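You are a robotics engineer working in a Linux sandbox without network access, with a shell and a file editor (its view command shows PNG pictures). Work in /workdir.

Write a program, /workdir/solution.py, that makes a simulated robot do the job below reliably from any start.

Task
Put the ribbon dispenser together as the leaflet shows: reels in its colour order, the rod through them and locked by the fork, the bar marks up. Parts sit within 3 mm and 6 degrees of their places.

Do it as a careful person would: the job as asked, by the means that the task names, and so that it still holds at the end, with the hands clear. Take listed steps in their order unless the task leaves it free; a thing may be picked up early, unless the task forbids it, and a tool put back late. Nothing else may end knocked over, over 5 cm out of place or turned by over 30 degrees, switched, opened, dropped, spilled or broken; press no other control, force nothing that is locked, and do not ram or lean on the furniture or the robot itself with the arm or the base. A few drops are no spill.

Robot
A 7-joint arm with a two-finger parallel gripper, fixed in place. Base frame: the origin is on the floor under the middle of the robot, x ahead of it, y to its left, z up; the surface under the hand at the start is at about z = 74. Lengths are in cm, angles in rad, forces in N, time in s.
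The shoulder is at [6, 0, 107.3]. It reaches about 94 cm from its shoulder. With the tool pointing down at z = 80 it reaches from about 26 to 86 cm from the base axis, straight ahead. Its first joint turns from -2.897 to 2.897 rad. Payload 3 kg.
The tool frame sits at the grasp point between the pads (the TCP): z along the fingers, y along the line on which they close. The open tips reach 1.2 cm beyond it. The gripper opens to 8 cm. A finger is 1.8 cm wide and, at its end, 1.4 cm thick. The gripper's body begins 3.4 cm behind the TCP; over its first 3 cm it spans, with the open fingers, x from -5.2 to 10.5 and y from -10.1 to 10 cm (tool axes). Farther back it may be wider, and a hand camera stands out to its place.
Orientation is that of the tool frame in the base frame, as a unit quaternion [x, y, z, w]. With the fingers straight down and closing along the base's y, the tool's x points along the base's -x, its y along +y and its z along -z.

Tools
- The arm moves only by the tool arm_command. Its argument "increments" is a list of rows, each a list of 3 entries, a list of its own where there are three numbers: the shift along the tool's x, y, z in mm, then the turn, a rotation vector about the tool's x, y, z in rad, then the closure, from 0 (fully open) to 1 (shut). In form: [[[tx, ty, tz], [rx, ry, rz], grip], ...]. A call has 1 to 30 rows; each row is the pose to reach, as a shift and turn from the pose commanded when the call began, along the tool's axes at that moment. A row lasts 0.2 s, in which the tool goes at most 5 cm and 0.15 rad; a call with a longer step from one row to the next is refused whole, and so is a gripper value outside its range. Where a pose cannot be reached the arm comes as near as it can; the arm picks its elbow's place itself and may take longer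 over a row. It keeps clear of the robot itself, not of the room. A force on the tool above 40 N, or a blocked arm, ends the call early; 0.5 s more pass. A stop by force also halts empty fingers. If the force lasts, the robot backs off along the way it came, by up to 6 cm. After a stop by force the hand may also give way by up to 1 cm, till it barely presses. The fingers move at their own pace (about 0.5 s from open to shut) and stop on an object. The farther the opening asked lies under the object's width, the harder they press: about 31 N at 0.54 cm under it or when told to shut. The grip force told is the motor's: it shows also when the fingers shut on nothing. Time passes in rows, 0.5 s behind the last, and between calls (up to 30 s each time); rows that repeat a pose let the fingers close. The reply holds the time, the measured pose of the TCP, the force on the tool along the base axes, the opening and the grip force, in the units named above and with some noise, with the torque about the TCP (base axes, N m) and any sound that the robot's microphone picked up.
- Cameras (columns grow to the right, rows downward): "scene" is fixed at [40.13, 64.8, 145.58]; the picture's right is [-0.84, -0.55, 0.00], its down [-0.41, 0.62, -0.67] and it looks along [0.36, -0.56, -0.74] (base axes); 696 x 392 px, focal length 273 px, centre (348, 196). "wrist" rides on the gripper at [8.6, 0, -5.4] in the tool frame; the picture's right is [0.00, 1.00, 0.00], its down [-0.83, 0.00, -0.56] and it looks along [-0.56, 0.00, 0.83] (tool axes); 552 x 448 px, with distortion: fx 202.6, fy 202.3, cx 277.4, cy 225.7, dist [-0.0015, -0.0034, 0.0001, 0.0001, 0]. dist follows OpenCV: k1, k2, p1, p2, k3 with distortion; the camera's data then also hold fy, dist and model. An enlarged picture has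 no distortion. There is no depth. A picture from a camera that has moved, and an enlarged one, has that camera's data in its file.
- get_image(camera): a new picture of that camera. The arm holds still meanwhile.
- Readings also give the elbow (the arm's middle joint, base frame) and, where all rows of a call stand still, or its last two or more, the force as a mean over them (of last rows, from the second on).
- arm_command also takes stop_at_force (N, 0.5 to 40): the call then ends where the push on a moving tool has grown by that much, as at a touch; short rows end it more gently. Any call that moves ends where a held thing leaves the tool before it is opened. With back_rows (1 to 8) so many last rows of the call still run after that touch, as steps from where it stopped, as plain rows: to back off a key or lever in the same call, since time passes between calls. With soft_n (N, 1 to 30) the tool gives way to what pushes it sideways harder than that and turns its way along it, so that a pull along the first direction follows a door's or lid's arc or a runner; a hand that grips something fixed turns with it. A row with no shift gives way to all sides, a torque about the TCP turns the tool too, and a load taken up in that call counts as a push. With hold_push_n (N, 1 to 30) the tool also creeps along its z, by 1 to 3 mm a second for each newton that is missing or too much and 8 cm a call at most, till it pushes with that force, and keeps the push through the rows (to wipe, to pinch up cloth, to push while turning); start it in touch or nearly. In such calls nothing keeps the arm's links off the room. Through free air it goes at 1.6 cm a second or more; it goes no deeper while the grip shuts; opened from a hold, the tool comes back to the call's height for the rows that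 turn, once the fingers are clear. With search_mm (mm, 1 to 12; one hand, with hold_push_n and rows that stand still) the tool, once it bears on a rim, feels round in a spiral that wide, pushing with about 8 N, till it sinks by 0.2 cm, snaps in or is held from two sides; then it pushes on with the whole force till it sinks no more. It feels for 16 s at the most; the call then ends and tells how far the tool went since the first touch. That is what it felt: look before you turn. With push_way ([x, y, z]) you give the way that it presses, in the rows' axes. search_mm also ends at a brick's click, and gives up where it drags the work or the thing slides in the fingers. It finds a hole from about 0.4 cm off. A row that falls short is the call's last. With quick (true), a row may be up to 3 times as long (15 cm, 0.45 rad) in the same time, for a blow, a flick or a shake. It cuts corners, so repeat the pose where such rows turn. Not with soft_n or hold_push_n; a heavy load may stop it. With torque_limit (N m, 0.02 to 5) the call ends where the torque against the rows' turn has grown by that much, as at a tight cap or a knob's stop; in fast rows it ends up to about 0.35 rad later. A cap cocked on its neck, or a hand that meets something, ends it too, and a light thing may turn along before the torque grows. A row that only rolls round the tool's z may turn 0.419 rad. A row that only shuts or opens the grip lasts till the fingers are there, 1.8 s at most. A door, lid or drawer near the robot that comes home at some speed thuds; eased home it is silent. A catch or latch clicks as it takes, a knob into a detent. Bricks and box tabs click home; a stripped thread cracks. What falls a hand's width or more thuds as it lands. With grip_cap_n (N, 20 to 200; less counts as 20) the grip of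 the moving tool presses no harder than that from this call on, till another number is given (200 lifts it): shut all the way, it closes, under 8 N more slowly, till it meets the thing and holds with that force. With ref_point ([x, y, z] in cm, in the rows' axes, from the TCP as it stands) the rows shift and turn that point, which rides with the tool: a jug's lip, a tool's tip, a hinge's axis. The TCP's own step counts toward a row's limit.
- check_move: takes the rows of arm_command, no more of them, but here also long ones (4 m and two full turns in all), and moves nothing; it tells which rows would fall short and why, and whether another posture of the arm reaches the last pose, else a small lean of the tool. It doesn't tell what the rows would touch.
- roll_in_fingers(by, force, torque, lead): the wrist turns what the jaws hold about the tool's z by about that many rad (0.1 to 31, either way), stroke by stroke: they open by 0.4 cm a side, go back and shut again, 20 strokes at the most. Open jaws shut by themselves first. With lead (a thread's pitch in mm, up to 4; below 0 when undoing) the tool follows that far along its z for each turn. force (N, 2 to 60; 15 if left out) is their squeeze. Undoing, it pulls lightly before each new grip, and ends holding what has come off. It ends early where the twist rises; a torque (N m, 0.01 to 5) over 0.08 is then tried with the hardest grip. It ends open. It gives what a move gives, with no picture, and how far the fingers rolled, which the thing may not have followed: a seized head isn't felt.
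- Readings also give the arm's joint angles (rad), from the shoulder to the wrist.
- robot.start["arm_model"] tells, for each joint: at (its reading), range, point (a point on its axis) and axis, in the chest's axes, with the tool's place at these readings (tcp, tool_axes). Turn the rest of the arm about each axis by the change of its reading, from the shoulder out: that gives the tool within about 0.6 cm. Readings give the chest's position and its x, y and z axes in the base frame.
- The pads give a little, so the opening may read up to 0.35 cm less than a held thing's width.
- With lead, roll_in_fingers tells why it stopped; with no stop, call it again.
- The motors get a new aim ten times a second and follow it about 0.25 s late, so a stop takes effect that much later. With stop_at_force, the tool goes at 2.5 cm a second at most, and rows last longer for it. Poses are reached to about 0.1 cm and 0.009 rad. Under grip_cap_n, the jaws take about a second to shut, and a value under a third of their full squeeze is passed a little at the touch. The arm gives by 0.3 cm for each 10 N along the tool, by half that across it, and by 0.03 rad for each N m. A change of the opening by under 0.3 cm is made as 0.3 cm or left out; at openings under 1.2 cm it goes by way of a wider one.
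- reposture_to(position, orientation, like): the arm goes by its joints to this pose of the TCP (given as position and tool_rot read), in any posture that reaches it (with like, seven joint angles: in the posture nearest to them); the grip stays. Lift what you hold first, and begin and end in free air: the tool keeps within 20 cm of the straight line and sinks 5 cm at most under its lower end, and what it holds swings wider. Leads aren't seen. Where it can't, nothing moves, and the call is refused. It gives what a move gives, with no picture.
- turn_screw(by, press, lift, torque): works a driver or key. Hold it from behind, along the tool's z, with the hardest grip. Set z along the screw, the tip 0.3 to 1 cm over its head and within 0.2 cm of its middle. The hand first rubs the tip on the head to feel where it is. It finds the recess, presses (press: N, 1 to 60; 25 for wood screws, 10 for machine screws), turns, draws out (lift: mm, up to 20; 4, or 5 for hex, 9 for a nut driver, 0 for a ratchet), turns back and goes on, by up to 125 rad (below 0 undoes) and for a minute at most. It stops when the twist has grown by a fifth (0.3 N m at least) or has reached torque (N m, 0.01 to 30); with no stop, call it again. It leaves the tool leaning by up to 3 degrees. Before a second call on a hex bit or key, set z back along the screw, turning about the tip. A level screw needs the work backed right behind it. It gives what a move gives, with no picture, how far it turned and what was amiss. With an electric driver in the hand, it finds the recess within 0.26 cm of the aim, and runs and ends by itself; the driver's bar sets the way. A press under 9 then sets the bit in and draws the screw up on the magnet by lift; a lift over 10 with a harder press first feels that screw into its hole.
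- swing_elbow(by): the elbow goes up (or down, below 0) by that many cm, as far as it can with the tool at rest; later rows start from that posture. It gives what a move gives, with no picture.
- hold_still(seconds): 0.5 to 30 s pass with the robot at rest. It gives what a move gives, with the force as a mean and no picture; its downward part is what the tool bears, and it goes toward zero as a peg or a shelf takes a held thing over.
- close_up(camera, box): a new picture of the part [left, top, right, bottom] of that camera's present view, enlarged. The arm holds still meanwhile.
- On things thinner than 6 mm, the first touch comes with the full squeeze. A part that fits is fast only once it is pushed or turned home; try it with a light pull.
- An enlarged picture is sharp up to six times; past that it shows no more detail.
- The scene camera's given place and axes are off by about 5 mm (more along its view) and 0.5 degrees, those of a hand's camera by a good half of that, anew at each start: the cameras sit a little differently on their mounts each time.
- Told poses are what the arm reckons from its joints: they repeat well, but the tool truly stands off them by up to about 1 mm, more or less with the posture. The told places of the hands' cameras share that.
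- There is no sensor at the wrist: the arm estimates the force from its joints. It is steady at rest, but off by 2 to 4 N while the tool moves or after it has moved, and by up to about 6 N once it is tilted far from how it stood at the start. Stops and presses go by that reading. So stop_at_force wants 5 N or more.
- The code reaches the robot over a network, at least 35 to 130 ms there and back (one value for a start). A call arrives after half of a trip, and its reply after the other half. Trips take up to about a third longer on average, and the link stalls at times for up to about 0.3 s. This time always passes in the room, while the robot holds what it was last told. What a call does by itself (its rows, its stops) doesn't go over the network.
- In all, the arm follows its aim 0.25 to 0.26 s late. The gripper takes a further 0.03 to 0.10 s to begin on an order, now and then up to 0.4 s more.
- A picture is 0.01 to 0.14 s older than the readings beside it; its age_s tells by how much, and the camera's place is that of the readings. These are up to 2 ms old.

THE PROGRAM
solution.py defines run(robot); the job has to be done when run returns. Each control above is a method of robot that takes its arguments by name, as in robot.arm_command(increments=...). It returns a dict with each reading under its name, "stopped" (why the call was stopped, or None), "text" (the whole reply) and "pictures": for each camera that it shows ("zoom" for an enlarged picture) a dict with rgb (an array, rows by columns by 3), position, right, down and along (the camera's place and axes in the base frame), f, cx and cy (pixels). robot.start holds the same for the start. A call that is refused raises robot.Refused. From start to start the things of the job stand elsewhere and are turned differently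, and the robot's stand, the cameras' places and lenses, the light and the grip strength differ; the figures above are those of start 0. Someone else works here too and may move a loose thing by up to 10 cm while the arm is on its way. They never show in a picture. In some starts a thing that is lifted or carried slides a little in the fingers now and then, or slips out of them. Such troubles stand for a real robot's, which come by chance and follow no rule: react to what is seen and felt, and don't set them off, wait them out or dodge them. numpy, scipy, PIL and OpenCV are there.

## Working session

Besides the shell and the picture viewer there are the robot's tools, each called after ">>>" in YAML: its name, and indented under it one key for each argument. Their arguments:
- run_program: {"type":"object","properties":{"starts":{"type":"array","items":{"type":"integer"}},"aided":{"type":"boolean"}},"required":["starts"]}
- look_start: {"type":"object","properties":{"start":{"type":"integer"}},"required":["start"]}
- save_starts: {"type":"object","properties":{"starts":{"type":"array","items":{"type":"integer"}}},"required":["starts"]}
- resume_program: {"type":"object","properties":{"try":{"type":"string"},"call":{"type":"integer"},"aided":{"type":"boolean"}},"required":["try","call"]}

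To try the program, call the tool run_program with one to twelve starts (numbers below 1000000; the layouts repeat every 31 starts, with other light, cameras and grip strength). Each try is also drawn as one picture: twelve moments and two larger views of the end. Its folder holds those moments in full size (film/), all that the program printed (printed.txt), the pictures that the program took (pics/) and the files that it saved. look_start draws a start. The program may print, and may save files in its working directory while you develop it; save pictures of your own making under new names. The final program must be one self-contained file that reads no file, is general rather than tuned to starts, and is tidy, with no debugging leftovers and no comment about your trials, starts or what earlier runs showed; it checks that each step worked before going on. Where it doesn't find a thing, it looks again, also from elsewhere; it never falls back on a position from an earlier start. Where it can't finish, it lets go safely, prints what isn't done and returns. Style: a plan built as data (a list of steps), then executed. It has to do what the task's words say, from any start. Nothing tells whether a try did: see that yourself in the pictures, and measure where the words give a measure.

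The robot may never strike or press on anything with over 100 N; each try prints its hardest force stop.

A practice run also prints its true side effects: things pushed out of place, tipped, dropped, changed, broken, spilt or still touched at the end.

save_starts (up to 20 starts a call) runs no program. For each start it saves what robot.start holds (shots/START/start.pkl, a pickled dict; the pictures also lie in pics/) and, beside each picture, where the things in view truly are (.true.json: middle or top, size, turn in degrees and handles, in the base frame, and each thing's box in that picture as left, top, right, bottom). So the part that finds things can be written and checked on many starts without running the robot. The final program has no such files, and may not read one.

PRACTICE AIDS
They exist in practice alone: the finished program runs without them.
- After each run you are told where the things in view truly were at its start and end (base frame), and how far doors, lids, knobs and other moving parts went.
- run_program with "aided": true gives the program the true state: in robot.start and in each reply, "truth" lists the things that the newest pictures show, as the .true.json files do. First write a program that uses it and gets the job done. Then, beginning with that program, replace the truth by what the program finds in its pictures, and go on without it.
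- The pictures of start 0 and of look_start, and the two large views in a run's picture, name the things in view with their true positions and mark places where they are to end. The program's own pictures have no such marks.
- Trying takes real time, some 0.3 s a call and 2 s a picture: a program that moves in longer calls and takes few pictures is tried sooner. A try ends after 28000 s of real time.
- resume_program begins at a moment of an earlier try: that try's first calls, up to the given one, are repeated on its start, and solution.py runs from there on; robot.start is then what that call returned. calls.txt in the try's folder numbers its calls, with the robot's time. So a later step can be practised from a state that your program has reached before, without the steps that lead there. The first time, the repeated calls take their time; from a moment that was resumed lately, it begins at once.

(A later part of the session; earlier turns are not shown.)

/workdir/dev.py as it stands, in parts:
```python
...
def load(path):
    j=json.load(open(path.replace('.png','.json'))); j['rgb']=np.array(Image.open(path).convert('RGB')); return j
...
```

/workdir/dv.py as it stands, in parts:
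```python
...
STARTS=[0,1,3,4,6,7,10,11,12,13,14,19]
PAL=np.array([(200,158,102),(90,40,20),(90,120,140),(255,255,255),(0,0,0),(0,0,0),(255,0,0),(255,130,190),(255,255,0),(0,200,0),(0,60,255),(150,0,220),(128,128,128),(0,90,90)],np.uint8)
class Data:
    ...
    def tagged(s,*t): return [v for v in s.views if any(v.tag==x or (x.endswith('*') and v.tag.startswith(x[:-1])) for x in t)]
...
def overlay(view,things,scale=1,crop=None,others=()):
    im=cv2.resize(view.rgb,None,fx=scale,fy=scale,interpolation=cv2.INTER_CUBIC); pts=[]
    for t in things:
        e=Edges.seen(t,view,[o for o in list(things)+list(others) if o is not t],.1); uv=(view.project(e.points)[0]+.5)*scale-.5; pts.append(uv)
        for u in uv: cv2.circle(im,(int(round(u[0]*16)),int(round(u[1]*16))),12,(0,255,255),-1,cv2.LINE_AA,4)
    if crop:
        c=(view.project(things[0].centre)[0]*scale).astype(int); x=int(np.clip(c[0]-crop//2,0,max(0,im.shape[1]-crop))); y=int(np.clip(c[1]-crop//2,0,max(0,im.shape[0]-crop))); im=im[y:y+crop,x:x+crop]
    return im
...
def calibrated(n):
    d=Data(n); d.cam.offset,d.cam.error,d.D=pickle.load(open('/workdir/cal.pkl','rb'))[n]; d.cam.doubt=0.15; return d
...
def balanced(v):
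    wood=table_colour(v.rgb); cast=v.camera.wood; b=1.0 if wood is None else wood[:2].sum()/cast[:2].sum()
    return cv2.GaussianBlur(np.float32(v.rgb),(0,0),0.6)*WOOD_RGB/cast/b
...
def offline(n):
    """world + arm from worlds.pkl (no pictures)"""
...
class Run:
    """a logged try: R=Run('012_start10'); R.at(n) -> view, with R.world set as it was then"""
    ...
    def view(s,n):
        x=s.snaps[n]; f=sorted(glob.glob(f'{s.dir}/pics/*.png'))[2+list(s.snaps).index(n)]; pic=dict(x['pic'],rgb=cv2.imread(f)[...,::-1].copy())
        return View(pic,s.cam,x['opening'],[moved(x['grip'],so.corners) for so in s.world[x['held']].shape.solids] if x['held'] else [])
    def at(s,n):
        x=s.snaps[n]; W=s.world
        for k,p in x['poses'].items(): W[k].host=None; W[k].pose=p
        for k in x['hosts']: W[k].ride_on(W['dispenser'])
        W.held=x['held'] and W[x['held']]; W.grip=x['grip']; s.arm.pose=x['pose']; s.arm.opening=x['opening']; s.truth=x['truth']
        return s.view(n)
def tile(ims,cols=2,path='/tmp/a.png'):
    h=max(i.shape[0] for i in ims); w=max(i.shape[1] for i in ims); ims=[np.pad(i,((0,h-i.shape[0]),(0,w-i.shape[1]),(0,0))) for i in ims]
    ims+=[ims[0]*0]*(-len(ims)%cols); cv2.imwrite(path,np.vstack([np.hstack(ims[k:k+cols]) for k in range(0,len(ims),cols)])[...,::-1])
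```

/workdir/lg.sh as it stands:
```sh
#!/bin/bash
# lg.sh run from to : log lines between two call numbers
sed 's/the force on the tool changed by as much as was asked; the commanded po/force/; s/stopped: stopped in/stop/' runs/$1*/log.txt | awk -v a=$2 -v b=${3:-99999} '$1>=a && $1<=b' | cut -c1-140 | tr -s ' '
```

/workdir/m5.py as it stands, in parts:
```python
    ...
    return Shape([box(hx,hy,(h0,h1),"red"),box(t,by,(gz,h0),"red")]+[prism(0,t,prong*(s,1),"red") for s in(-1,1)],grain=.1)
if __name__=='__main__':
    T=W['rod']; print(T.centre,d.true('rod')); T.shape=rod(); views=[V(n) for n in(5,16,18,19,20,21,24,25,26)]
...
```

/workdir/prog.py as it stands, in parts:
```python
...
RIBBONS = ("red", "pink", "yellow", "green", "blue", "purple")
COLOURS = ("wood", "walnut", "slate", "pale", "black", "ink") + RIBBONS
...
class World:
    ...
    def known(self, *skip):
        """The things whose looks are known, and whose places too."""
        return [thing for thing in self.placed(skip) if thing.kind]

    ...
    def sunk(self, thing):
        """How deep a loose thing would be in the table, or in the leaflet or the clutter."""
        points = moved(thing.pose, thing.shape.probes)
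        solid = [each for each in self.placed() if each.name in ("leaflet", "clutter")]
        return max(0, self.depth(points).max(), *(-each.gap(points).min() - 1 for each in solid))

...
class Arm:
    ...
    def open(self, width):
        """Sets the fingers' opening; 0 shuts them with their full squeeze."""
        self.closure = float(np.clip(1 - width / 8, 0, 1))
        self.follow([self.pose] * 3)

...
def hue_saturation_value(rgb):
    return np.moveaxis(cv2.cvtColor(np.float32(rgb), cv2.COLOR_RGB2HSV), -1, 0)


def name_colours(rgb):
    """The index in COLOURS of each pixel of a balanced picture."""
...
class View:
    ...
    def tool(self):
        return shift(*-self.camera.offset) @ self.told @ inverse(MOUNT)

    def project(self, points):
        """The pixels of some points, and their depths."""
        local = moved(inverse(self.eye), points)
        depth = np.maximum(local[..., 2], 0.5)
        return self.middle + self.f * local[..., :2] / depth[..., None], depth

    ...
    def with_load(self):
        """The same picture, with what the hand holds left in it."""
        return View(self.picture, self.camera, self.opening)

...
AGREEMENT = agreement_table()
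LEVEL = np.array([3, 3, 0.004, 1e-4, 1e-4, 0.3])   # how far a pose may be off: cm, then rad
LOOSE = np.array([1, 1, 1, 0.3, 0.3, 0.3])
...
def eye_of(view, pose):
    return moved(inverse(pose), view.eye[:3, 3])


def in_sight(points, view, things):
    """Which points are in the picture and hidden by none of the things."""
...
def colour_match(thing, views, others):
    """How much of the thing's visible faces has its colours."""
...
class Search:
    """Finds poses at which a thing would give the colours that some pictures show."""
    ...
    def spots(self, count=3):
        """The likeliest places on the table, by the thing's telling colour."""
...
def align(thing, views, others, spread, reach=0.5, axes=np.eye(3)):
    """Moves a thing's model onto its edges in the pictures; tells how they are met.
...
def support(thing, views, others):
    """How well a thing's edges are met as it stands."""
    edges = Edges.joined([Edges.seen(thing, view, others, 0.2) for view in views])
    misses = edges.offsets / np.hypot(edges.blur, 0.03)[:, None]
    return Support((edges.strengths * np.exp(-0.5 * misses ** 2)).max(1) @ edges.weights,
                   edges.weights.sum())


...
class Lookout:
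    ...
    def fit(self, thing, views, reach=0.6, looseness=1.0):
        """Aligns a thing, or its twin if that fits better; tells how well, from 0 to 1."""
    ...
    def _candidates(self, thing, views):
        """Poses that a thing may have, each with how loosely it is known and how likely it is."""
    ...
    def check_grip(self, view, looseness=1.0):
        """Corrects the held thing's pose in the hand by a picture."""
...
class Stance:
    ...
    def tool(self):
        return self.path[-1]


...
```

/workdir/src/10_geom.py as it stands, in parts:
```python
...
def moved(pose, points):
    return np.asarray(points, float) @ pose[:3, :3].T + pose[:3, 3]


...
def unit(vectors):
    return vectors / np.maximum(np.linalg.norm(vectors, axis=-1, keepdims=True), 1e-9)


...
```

View /tmp/a.png

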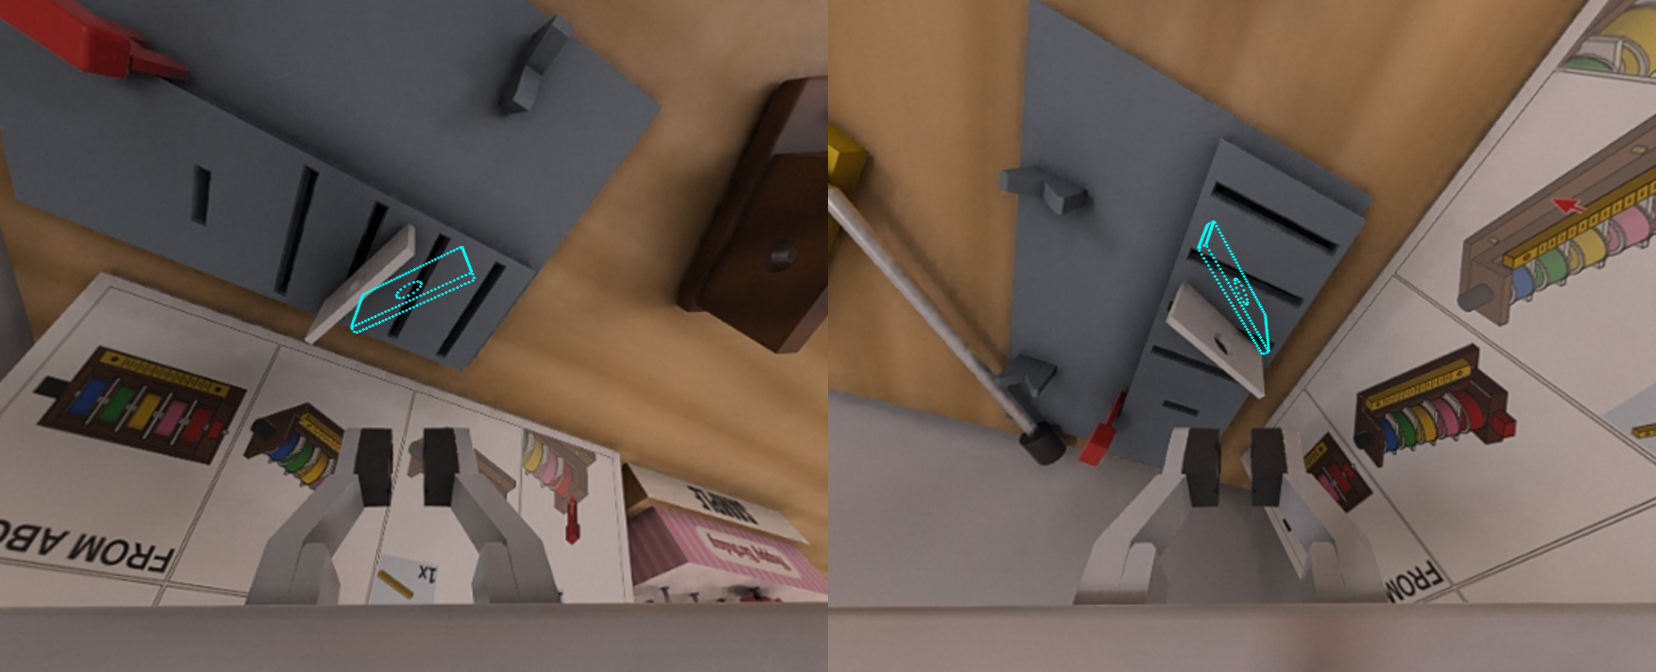

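```bash
cd /workdir && cat > /tmp/v3.py <<'E'
import sys; sys.path.insert(0,'/workdir')
from dv import *
R=Run('014_start7'); W=R.world; V=[R.at(134),R.view(136)]; T=W['divider 4']
S=Search(T,V,W); print(S.spots(5))
for pose,l,k in R.look._candidates(T,V):
    T.pose=pose; c=T.centre; q=R.look.fit(T,V,.8,l); print(c,T.centre,'like %.2f q %.2f'%(k,q),T.pose[2,:3],colour_match(T,V,W.known(T)).share,W.sunk(T))
tile([PAL[v.labels] for v in V]+[PAL[l] for l in S.labels],2)
E
python3 /tmp/v3.py
```

```text
[[ 75.    -32.     76.013]
 [ 85.     11.     76.013]
 [ 85.      2.     76.013]
 [ 90.     16.     76.013]
 [ 90.     21.     76.013]]
[ 75.558 -28.966  76.615] [ 75.958 -29.134  76.963] like 1.00 q 0.00 [-0.049 -0.022 -0.999] 0.047251326880706546 0
[ 76.151 -32.429  76.197] [ 76.301 -32.377  75.857] like 0.95 q 0.07 [-0.903 -0.174 -0.392] 0.5788906418441632 0.19863587668474736
[87.69  12.602 79.462] [87.693 12.587 79.665] like 0.46 q 0.00 [-0.215 -0.545 -0.81 ] 0.7754022061126595 4.528925888527169
[83.226  3.078 81.29 ] [83.06   3.028 81.4  ] like 0.41 q 0.15 [0.212 0.723 0.658] 0.7557524769909324 0.15258276732987497
```

View /tmp/a.png

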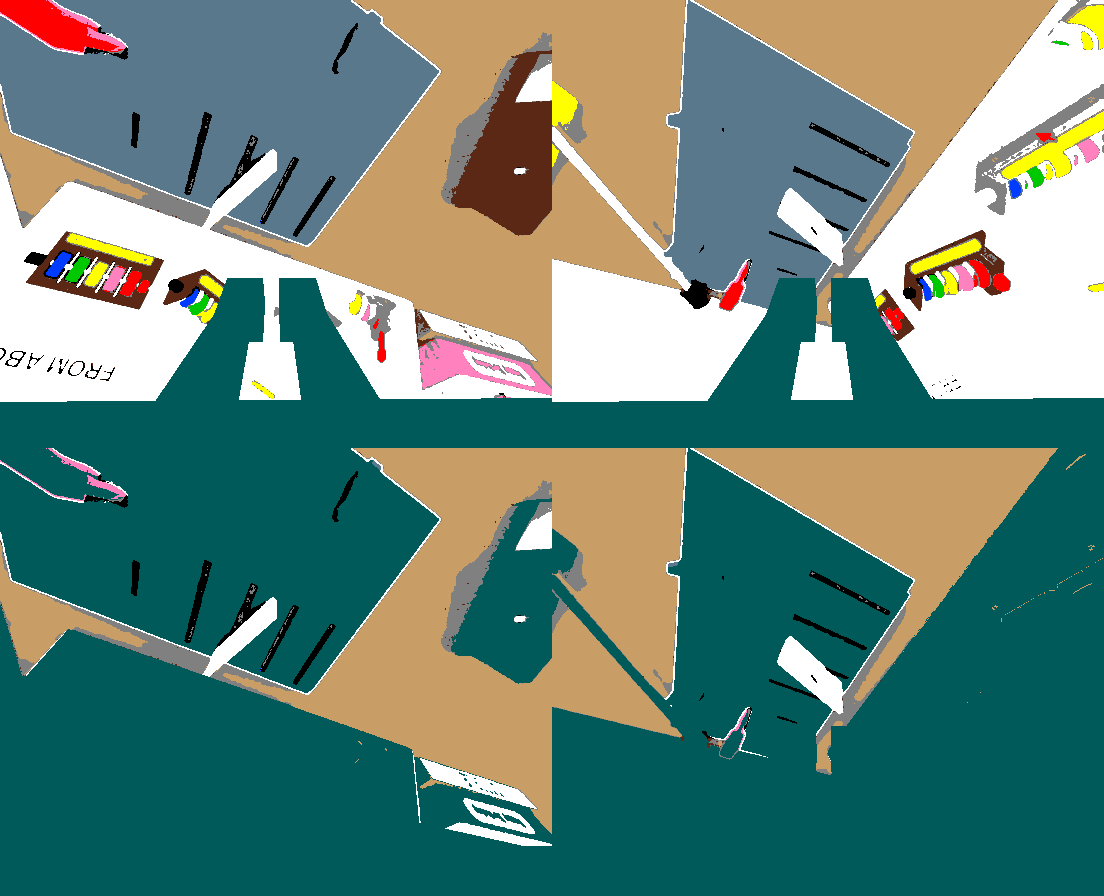

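```bash
cd /workdir && grep -h "grip" runs/014*/log.txt | awk '{gsub(/[\[\]]/," "); if ($4*$4+$5*$5+$6*$6>0.04 || $8*$8>6) print}' | cut -c1-100; ./lg.sh 014_start10 255 300 | head -30; ./lg.sh 014_start4 313 319 | head -8; grep -B2 -A3 -m1 refused runs/014_start10/log.txt | cut -c1-140; tail -3 runs/014_start10/calls.txt | cut -c1-200
```

```text
  36    68   grip  0.04 0.   0.48   0.  0.5 0.   q0.67(e0.75)  -0.02 -0.02 -0.01 
 278   458   grip   0.4  -0.   -0.48    0.   1.7 -0.1  q0.39(e0.81)   0.41 -0.27  0.32 
 282   465   grip  -0.08 -0.01  0.24    0.  -1.2  0.1  q0.35(e0.65)   0.3  -0.22  0.12 
 319   551   grip   0.51  0.03 -0.52   -0.   1.3 -0.1  q0.31(e0.81)  0.48 0.32 0.37 
  38    77   grip  -0.01  0.02  0.4    -0.   1.5 -0.   q0.71(e0.76)  -0.02  0.02  0.02 
 255 421 grip [-0.1 0. 0.02] [0. 0.1 0.1] q0.61(e0.78) [-0.03 0.01 -0.04]
 255 421 disp [38.89 44.72 73.98] yaw 147.34 q0.43(e0.58)
 257 422 grip [-0.05 0. -0.02] [ 0. -0.1 -0. ] q0.63(e0.85) [-0.01 0.02 0.01]
 257 422 disp [38.86 44.74 73.98] yaw 147.24 q0.47(e0.65)
 259 428 misses [-0.02 0.01 0.25] [ 0. -0.01 -0.02]
 261 431 INSTALL blue reel
 265 435 find blue reel [33.09 48.44 77.95] err[-0.01 0.04 -0.05]
 265 435 misses [-0.05 0.07 0.85] [ 0.07 -0.01 -0.05]
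 265 435 INSTALL rod
 269 441 find rod [66.4 30.15 76.48] err[ 0.1 0.05 -0.32]
 269 441 misses [-31.49 2.91 174.29] [-31.49 -2.48 -1.52]
 269 441 take w0.86 c0.0 0/-0 r0.57
 272 446 confirm [66.25 30.15 76.74] err[-0.05 0.05 -0.06] q0.44(e0.65)
 276 454 took 0.78
 276 454 insert 0/-0 r0.49
 278 458 grip [ 0.4 -0. -0.48] [ 0. 1.7 -0.1] q0.39(e0.81) [ 0.41 -0.27 0.32]
 278 458 disp [38.91 44.72 73.98] yaw 147.38 q0.59(e0.66)
 278 458 !! _insert the rod has slid in the fingers
 278 458 INSTALL rod
 278 458 insert 2/0 r0.15
 280 460 grip [ 0.14 -0. -0.04] [ 0. -0. -0.] q0.40(e0.84) [ 0.48 -0.34 0.45]
 280 460 disp [38.92 44.74 73.98] yaw 147.42 q0.52(e0.67)
 282 465 grip [-0.08 -0.01 0.24] [ 0. -1.2 0.1] q0.35(e0.65) [ 0.3 -0.22 0.12]
 285 476 misses [2.95 0.04 0.06] [2.95 0.01 0.04]
 287 479 INSTALL rod
 291 484 not located rod
 299 494 not located rod
 299 494 stock, missing ['rod']
 313 537 confirm [66.25 32.32 76.73] err[ 0.05 0.12 -0.07] q0.57(e0.79)
 317 545 took 0.78
 317 545 insert 0/-0 r0.49
 319 551 grip [ 0.51 0.03 -0.52] [-0. 1.3 -0.1] q0.31(e0.81) [0.48 0.32 0.37]
 319 551 disp [35.48 46.17 73.98] yaw -151.36 q0.28(e0.64)
 319 551 !! _insert the rod has slid in the fingers
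 319 551 INSTALL rod
 319 551 !! install there is no way to set the rod down
 432   700 INSTALL rod
 438   709 stock, missing []
 438   709 !! find a move was refused: it found no way there; nothing moved
 438   709 INSTALL rod
 438   709 !! find a move was refused: it found no way there; nothing moved
 438   709 INSTALL rod
438 709.4 s get_image
439 720.5 s arm_command
440 722.5 s arm_command
```

```bash
cd /workdir && cat > /tmp/v3.py <<'E'
import sys; sys.path.insert(0,'/workdir')
from dv import *
ims=[]
for run,n in(('014_start10',278),('014_start4',319)):
    R=Run(run); W=R.world; v=R.at(n); T=W['rod']; T.pose=v.tool@W.grip; u=v.with_load(); ims.append(overlay(u,[T],3)[:1300,630:1030]); R.look.check_grip(v); ims.append(overlay(u,[T],3)[:1300,630:1030])
tile(ims,4)
R=Run('014_start10'); W=R.world; V=[R.at(289),R.view(291)]; T=W['rod']; print(R.look.fit(T,V,.8,.3),colour_match(T,V,W.known(T)),support(T,V,W.known(T)),T.centre)
tile([overlay(v,[T],1.4,others=W.known(T)) for v in V],2,'/tmp/b.png')
E
python3 /tmp/v3.py
```

```text
0.12257920679896744 Support(met=np.float64(11.319943917691866), due=np.float64(19.481766216216258)) Support(met=np.float64(21.84956648590763), due=np.float64(33.67760285543978)) [35.686 46.712 77.935]
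```

View /tmp/a.png

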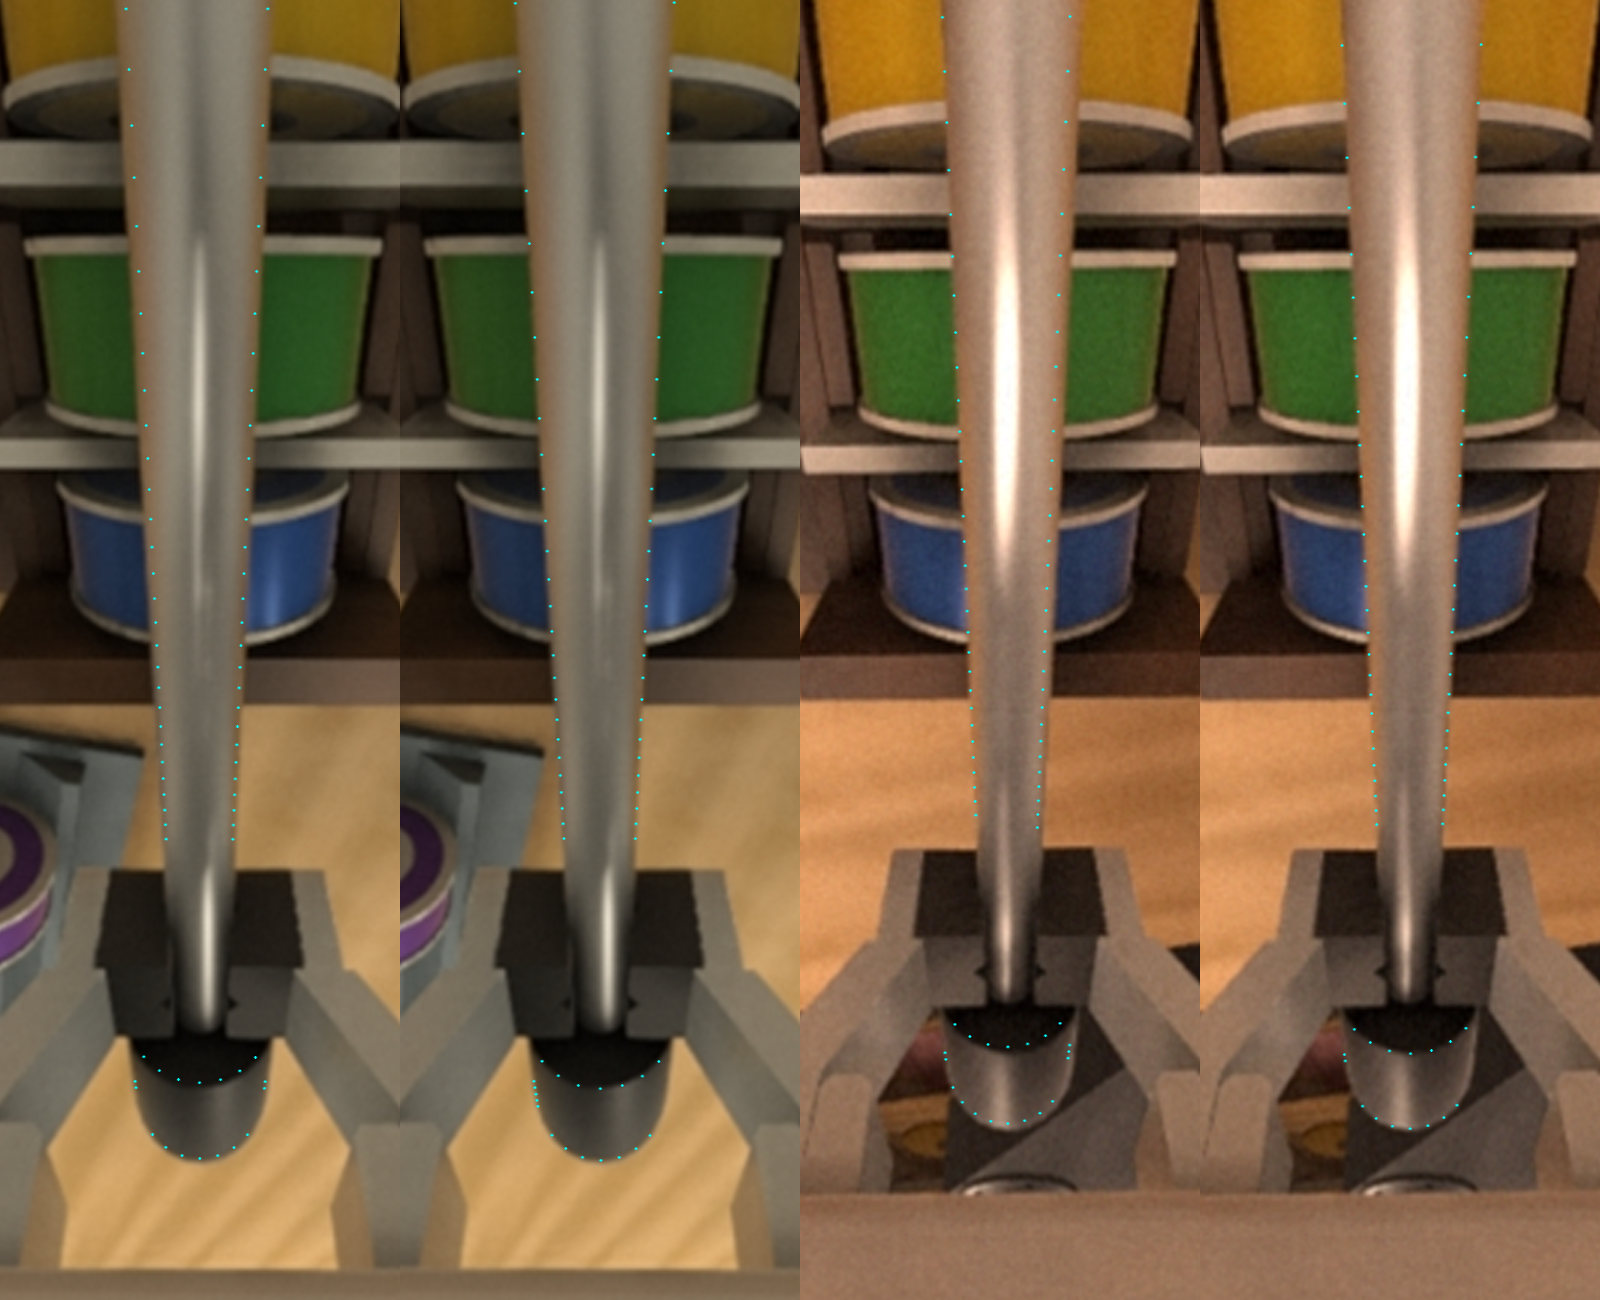

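View /tmp/b.png

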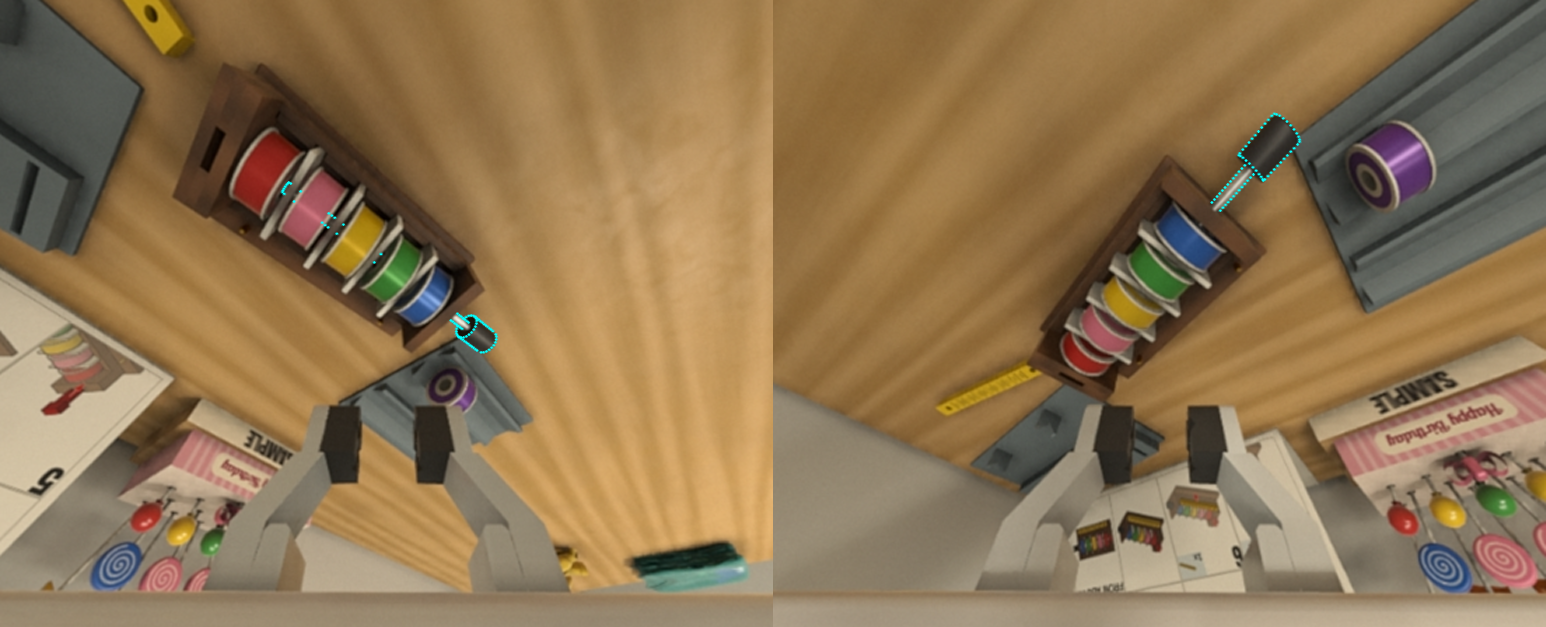

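```bash
cd /workdir && cat > t4.py <<'E'
"""colour confusion over the dataset and runs"""
from dv import *
from collections import defaultdict
def samples():
    out=defaultdict(list)
    def add(T,views,others,tag):
        pts,nrm,col,area=T.shape.skin
        for v in views:
            f=np.sum(unit(eye_of(v,T.pose)-pts)*nrm,1); P=moved(T.pose,pts); ok=(f>.3); ok[ok]=in_sight(P[ok],v,[T,*others])
            uv=np.round(v.project(P[ok])[0]).astype(int); b=balanced(v)[uv[:,1],uv[:,0]]
            for c in np.unique(col[ok]): out[T.name.split()[-1 if 'reel' in T.name else 0],COLOURS[c]].append((tag,b[col[ok]==c]))
    for n in STARTS:
        W,_=offline(n); d=calibrated(n)
        for name,key in(('rod','reel rod'),('fork','locking fork'),('bar','measuring bar'),('divider 1','reel divider'),('dispenser','disp'),('board','reel divider')):
            T=W[name]; V=d.tagged(key); o=W.known(T)
            if T.pose is None or not V: continue
            align(T,V,o,LEVEL if T.kind.level else LOOSE*.3,.5); add(T,V,o,n)
        V=d.tagged('ribbon reel')
        for c in RIBBONS:
            T=W[c+' reel']
            if T.pose is not None: align(T,V,W.known(T),LOOSE*.3,.5); add(T,V,W.known(T),n)
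    return dict(out)
if __name__=='__main__':
    try: S=pickle.load(open('/tmp/col.pkl','rb'))
    except Exception: S=samples(); pickle.dump(S,open('/tmp/col.pkl','wb'))
    names=COLOURS+('?',)
    for k,L in S.items():
        a=np.vstack([x[1] for x in L])[None]; lab=name_colours(a)[0]; h,s,v=hue_saturation_value(a); cnt=np.bincount(lab,minlength=len(names))/len(lab)
        worst=min(np.mean(AGREEMENT[COLOURS.index(k[1])][name_colours(np.vstack([x[1] for x in L if x[0]==n])[None])[0]]>0) for n in {x[0] for x in L})
        print(k,' '.join('%s %.2f'%(names[i],cnt[i]) for i in np.argsort(-cnt)[:4] if cnt[i]>.01),'| worst %.2f | s'%worst,np.percentile(s,(5,50,95)).round(2),'v',np.percentile(v,(5,25,50,75,95)).round())
E
python3 t4.py
```

```text
('rod', 'pale') pale 0.96 ? 0.03 | worst 0.88 | s [0.01 0.04 0.18] v [115. 151. 175. 198. 267.]
('rod', 'black') black 0.81 pale 0.08 ? 0.06 walnut 0.05 | worst 0.44 | s [0.03 0.07 0.34] v [30. 43. 48. 55. 77.]
('fork', 'red') red 0.93 pink 0.05 ? 0.01 | worst 0.81 | s [0.48 0.73 0.81] v [ 82. 125. 153. 183. 221.]
('bar', 'yellow') yellow 0.99 | worst 0.95 | s [0.67 0.77 0.88] v [148. 185. 202. 221. 246.]
('divider', 'pale') pale 0.92 black 0.07 | worst 0.80 | s [0.01 0.05 0.11] v [ 55.  96. 147. 185. 229.]
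('dispenser', 'walnut') walnut 0.94 ? 0.04 pale 0.01 | worst 0.90 | s [0.27 0.46 0.71] v [ 30.  51.  71.  95. 122.]
('dispenser', 'yellow') ? 0.76 walnut 0.24 | worst 0.00 | s [0.69 0.89 0.98] v [43. 54. 60. 71. 78.]
('board', 'slate') slate 0.89 pale 0.08 black 0.03 | worst 0.84 | s [0.05 0.16 0.2 ] v [ 57.  83. 103. 119. 139.]
('reel', 'pale') pale 0.74 ? 0.08 yellow 0.05 black 0.04 | worst 0.53 | s [0.02 0.1  0.41] v [ 63. 109. 161. 212. 253.]
('reel', 'red') red 0.91 ? 0.05 pink 0.02 pale 0.01 | worst 0.86 | s [0.35 0.73 0.81] v [ 73. 106. 146. 175. 212.]
('reel', 'pink') pink 0.95 pale 0.03 ? 0.01 | worst 0.81 | s [0.26 0.45 0.48] v [ 84. 126. 177. 202. 231.]
('reel', 'yellow') yellow 0.92 ? 0.06 wood 0.02 | worst 0.83 | s [0.41 0.77 0.91] v [ 76. 114. 184. 218. 253.]
('reel', 'green') green 0.89 pale 0.06 ? 0.03 black 0.01 | worst 0.59 | s [0.17 0.5  0.66] v [ 49.  72. 131. 158. 184.]
('reel', 'blue') blue 0.94 pale 0.02 ? 0.02 | worst 0.92 | s [0.27 0.66 0.76] v [ 66.  98. 151. 180. 238.]
('reel', 'purple') purple 0.94 pale 0.05 ? 0.01 | worst 0.87 | s [0.21 0.54 0.6 ] v [ 61.  86. 117. 140. 190.]
```

```bash
cd /workdir && wc -l src/*.py && ls runs | tail -5
```

```text
    99 src/10_geom.py
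   296 src/20_shapes.py
   121 src/25_kinds.py
   131 src/30_world.py
   233 src/40_arm.py
   217 src/50_view.py
   280 src/60_fit.py
   258 src/70_look.py
   312 src/80_plan.py
   256 src/90_work.py
  2203 total
012_start10
013_start10
014_start10
014_start4
014_start7
```

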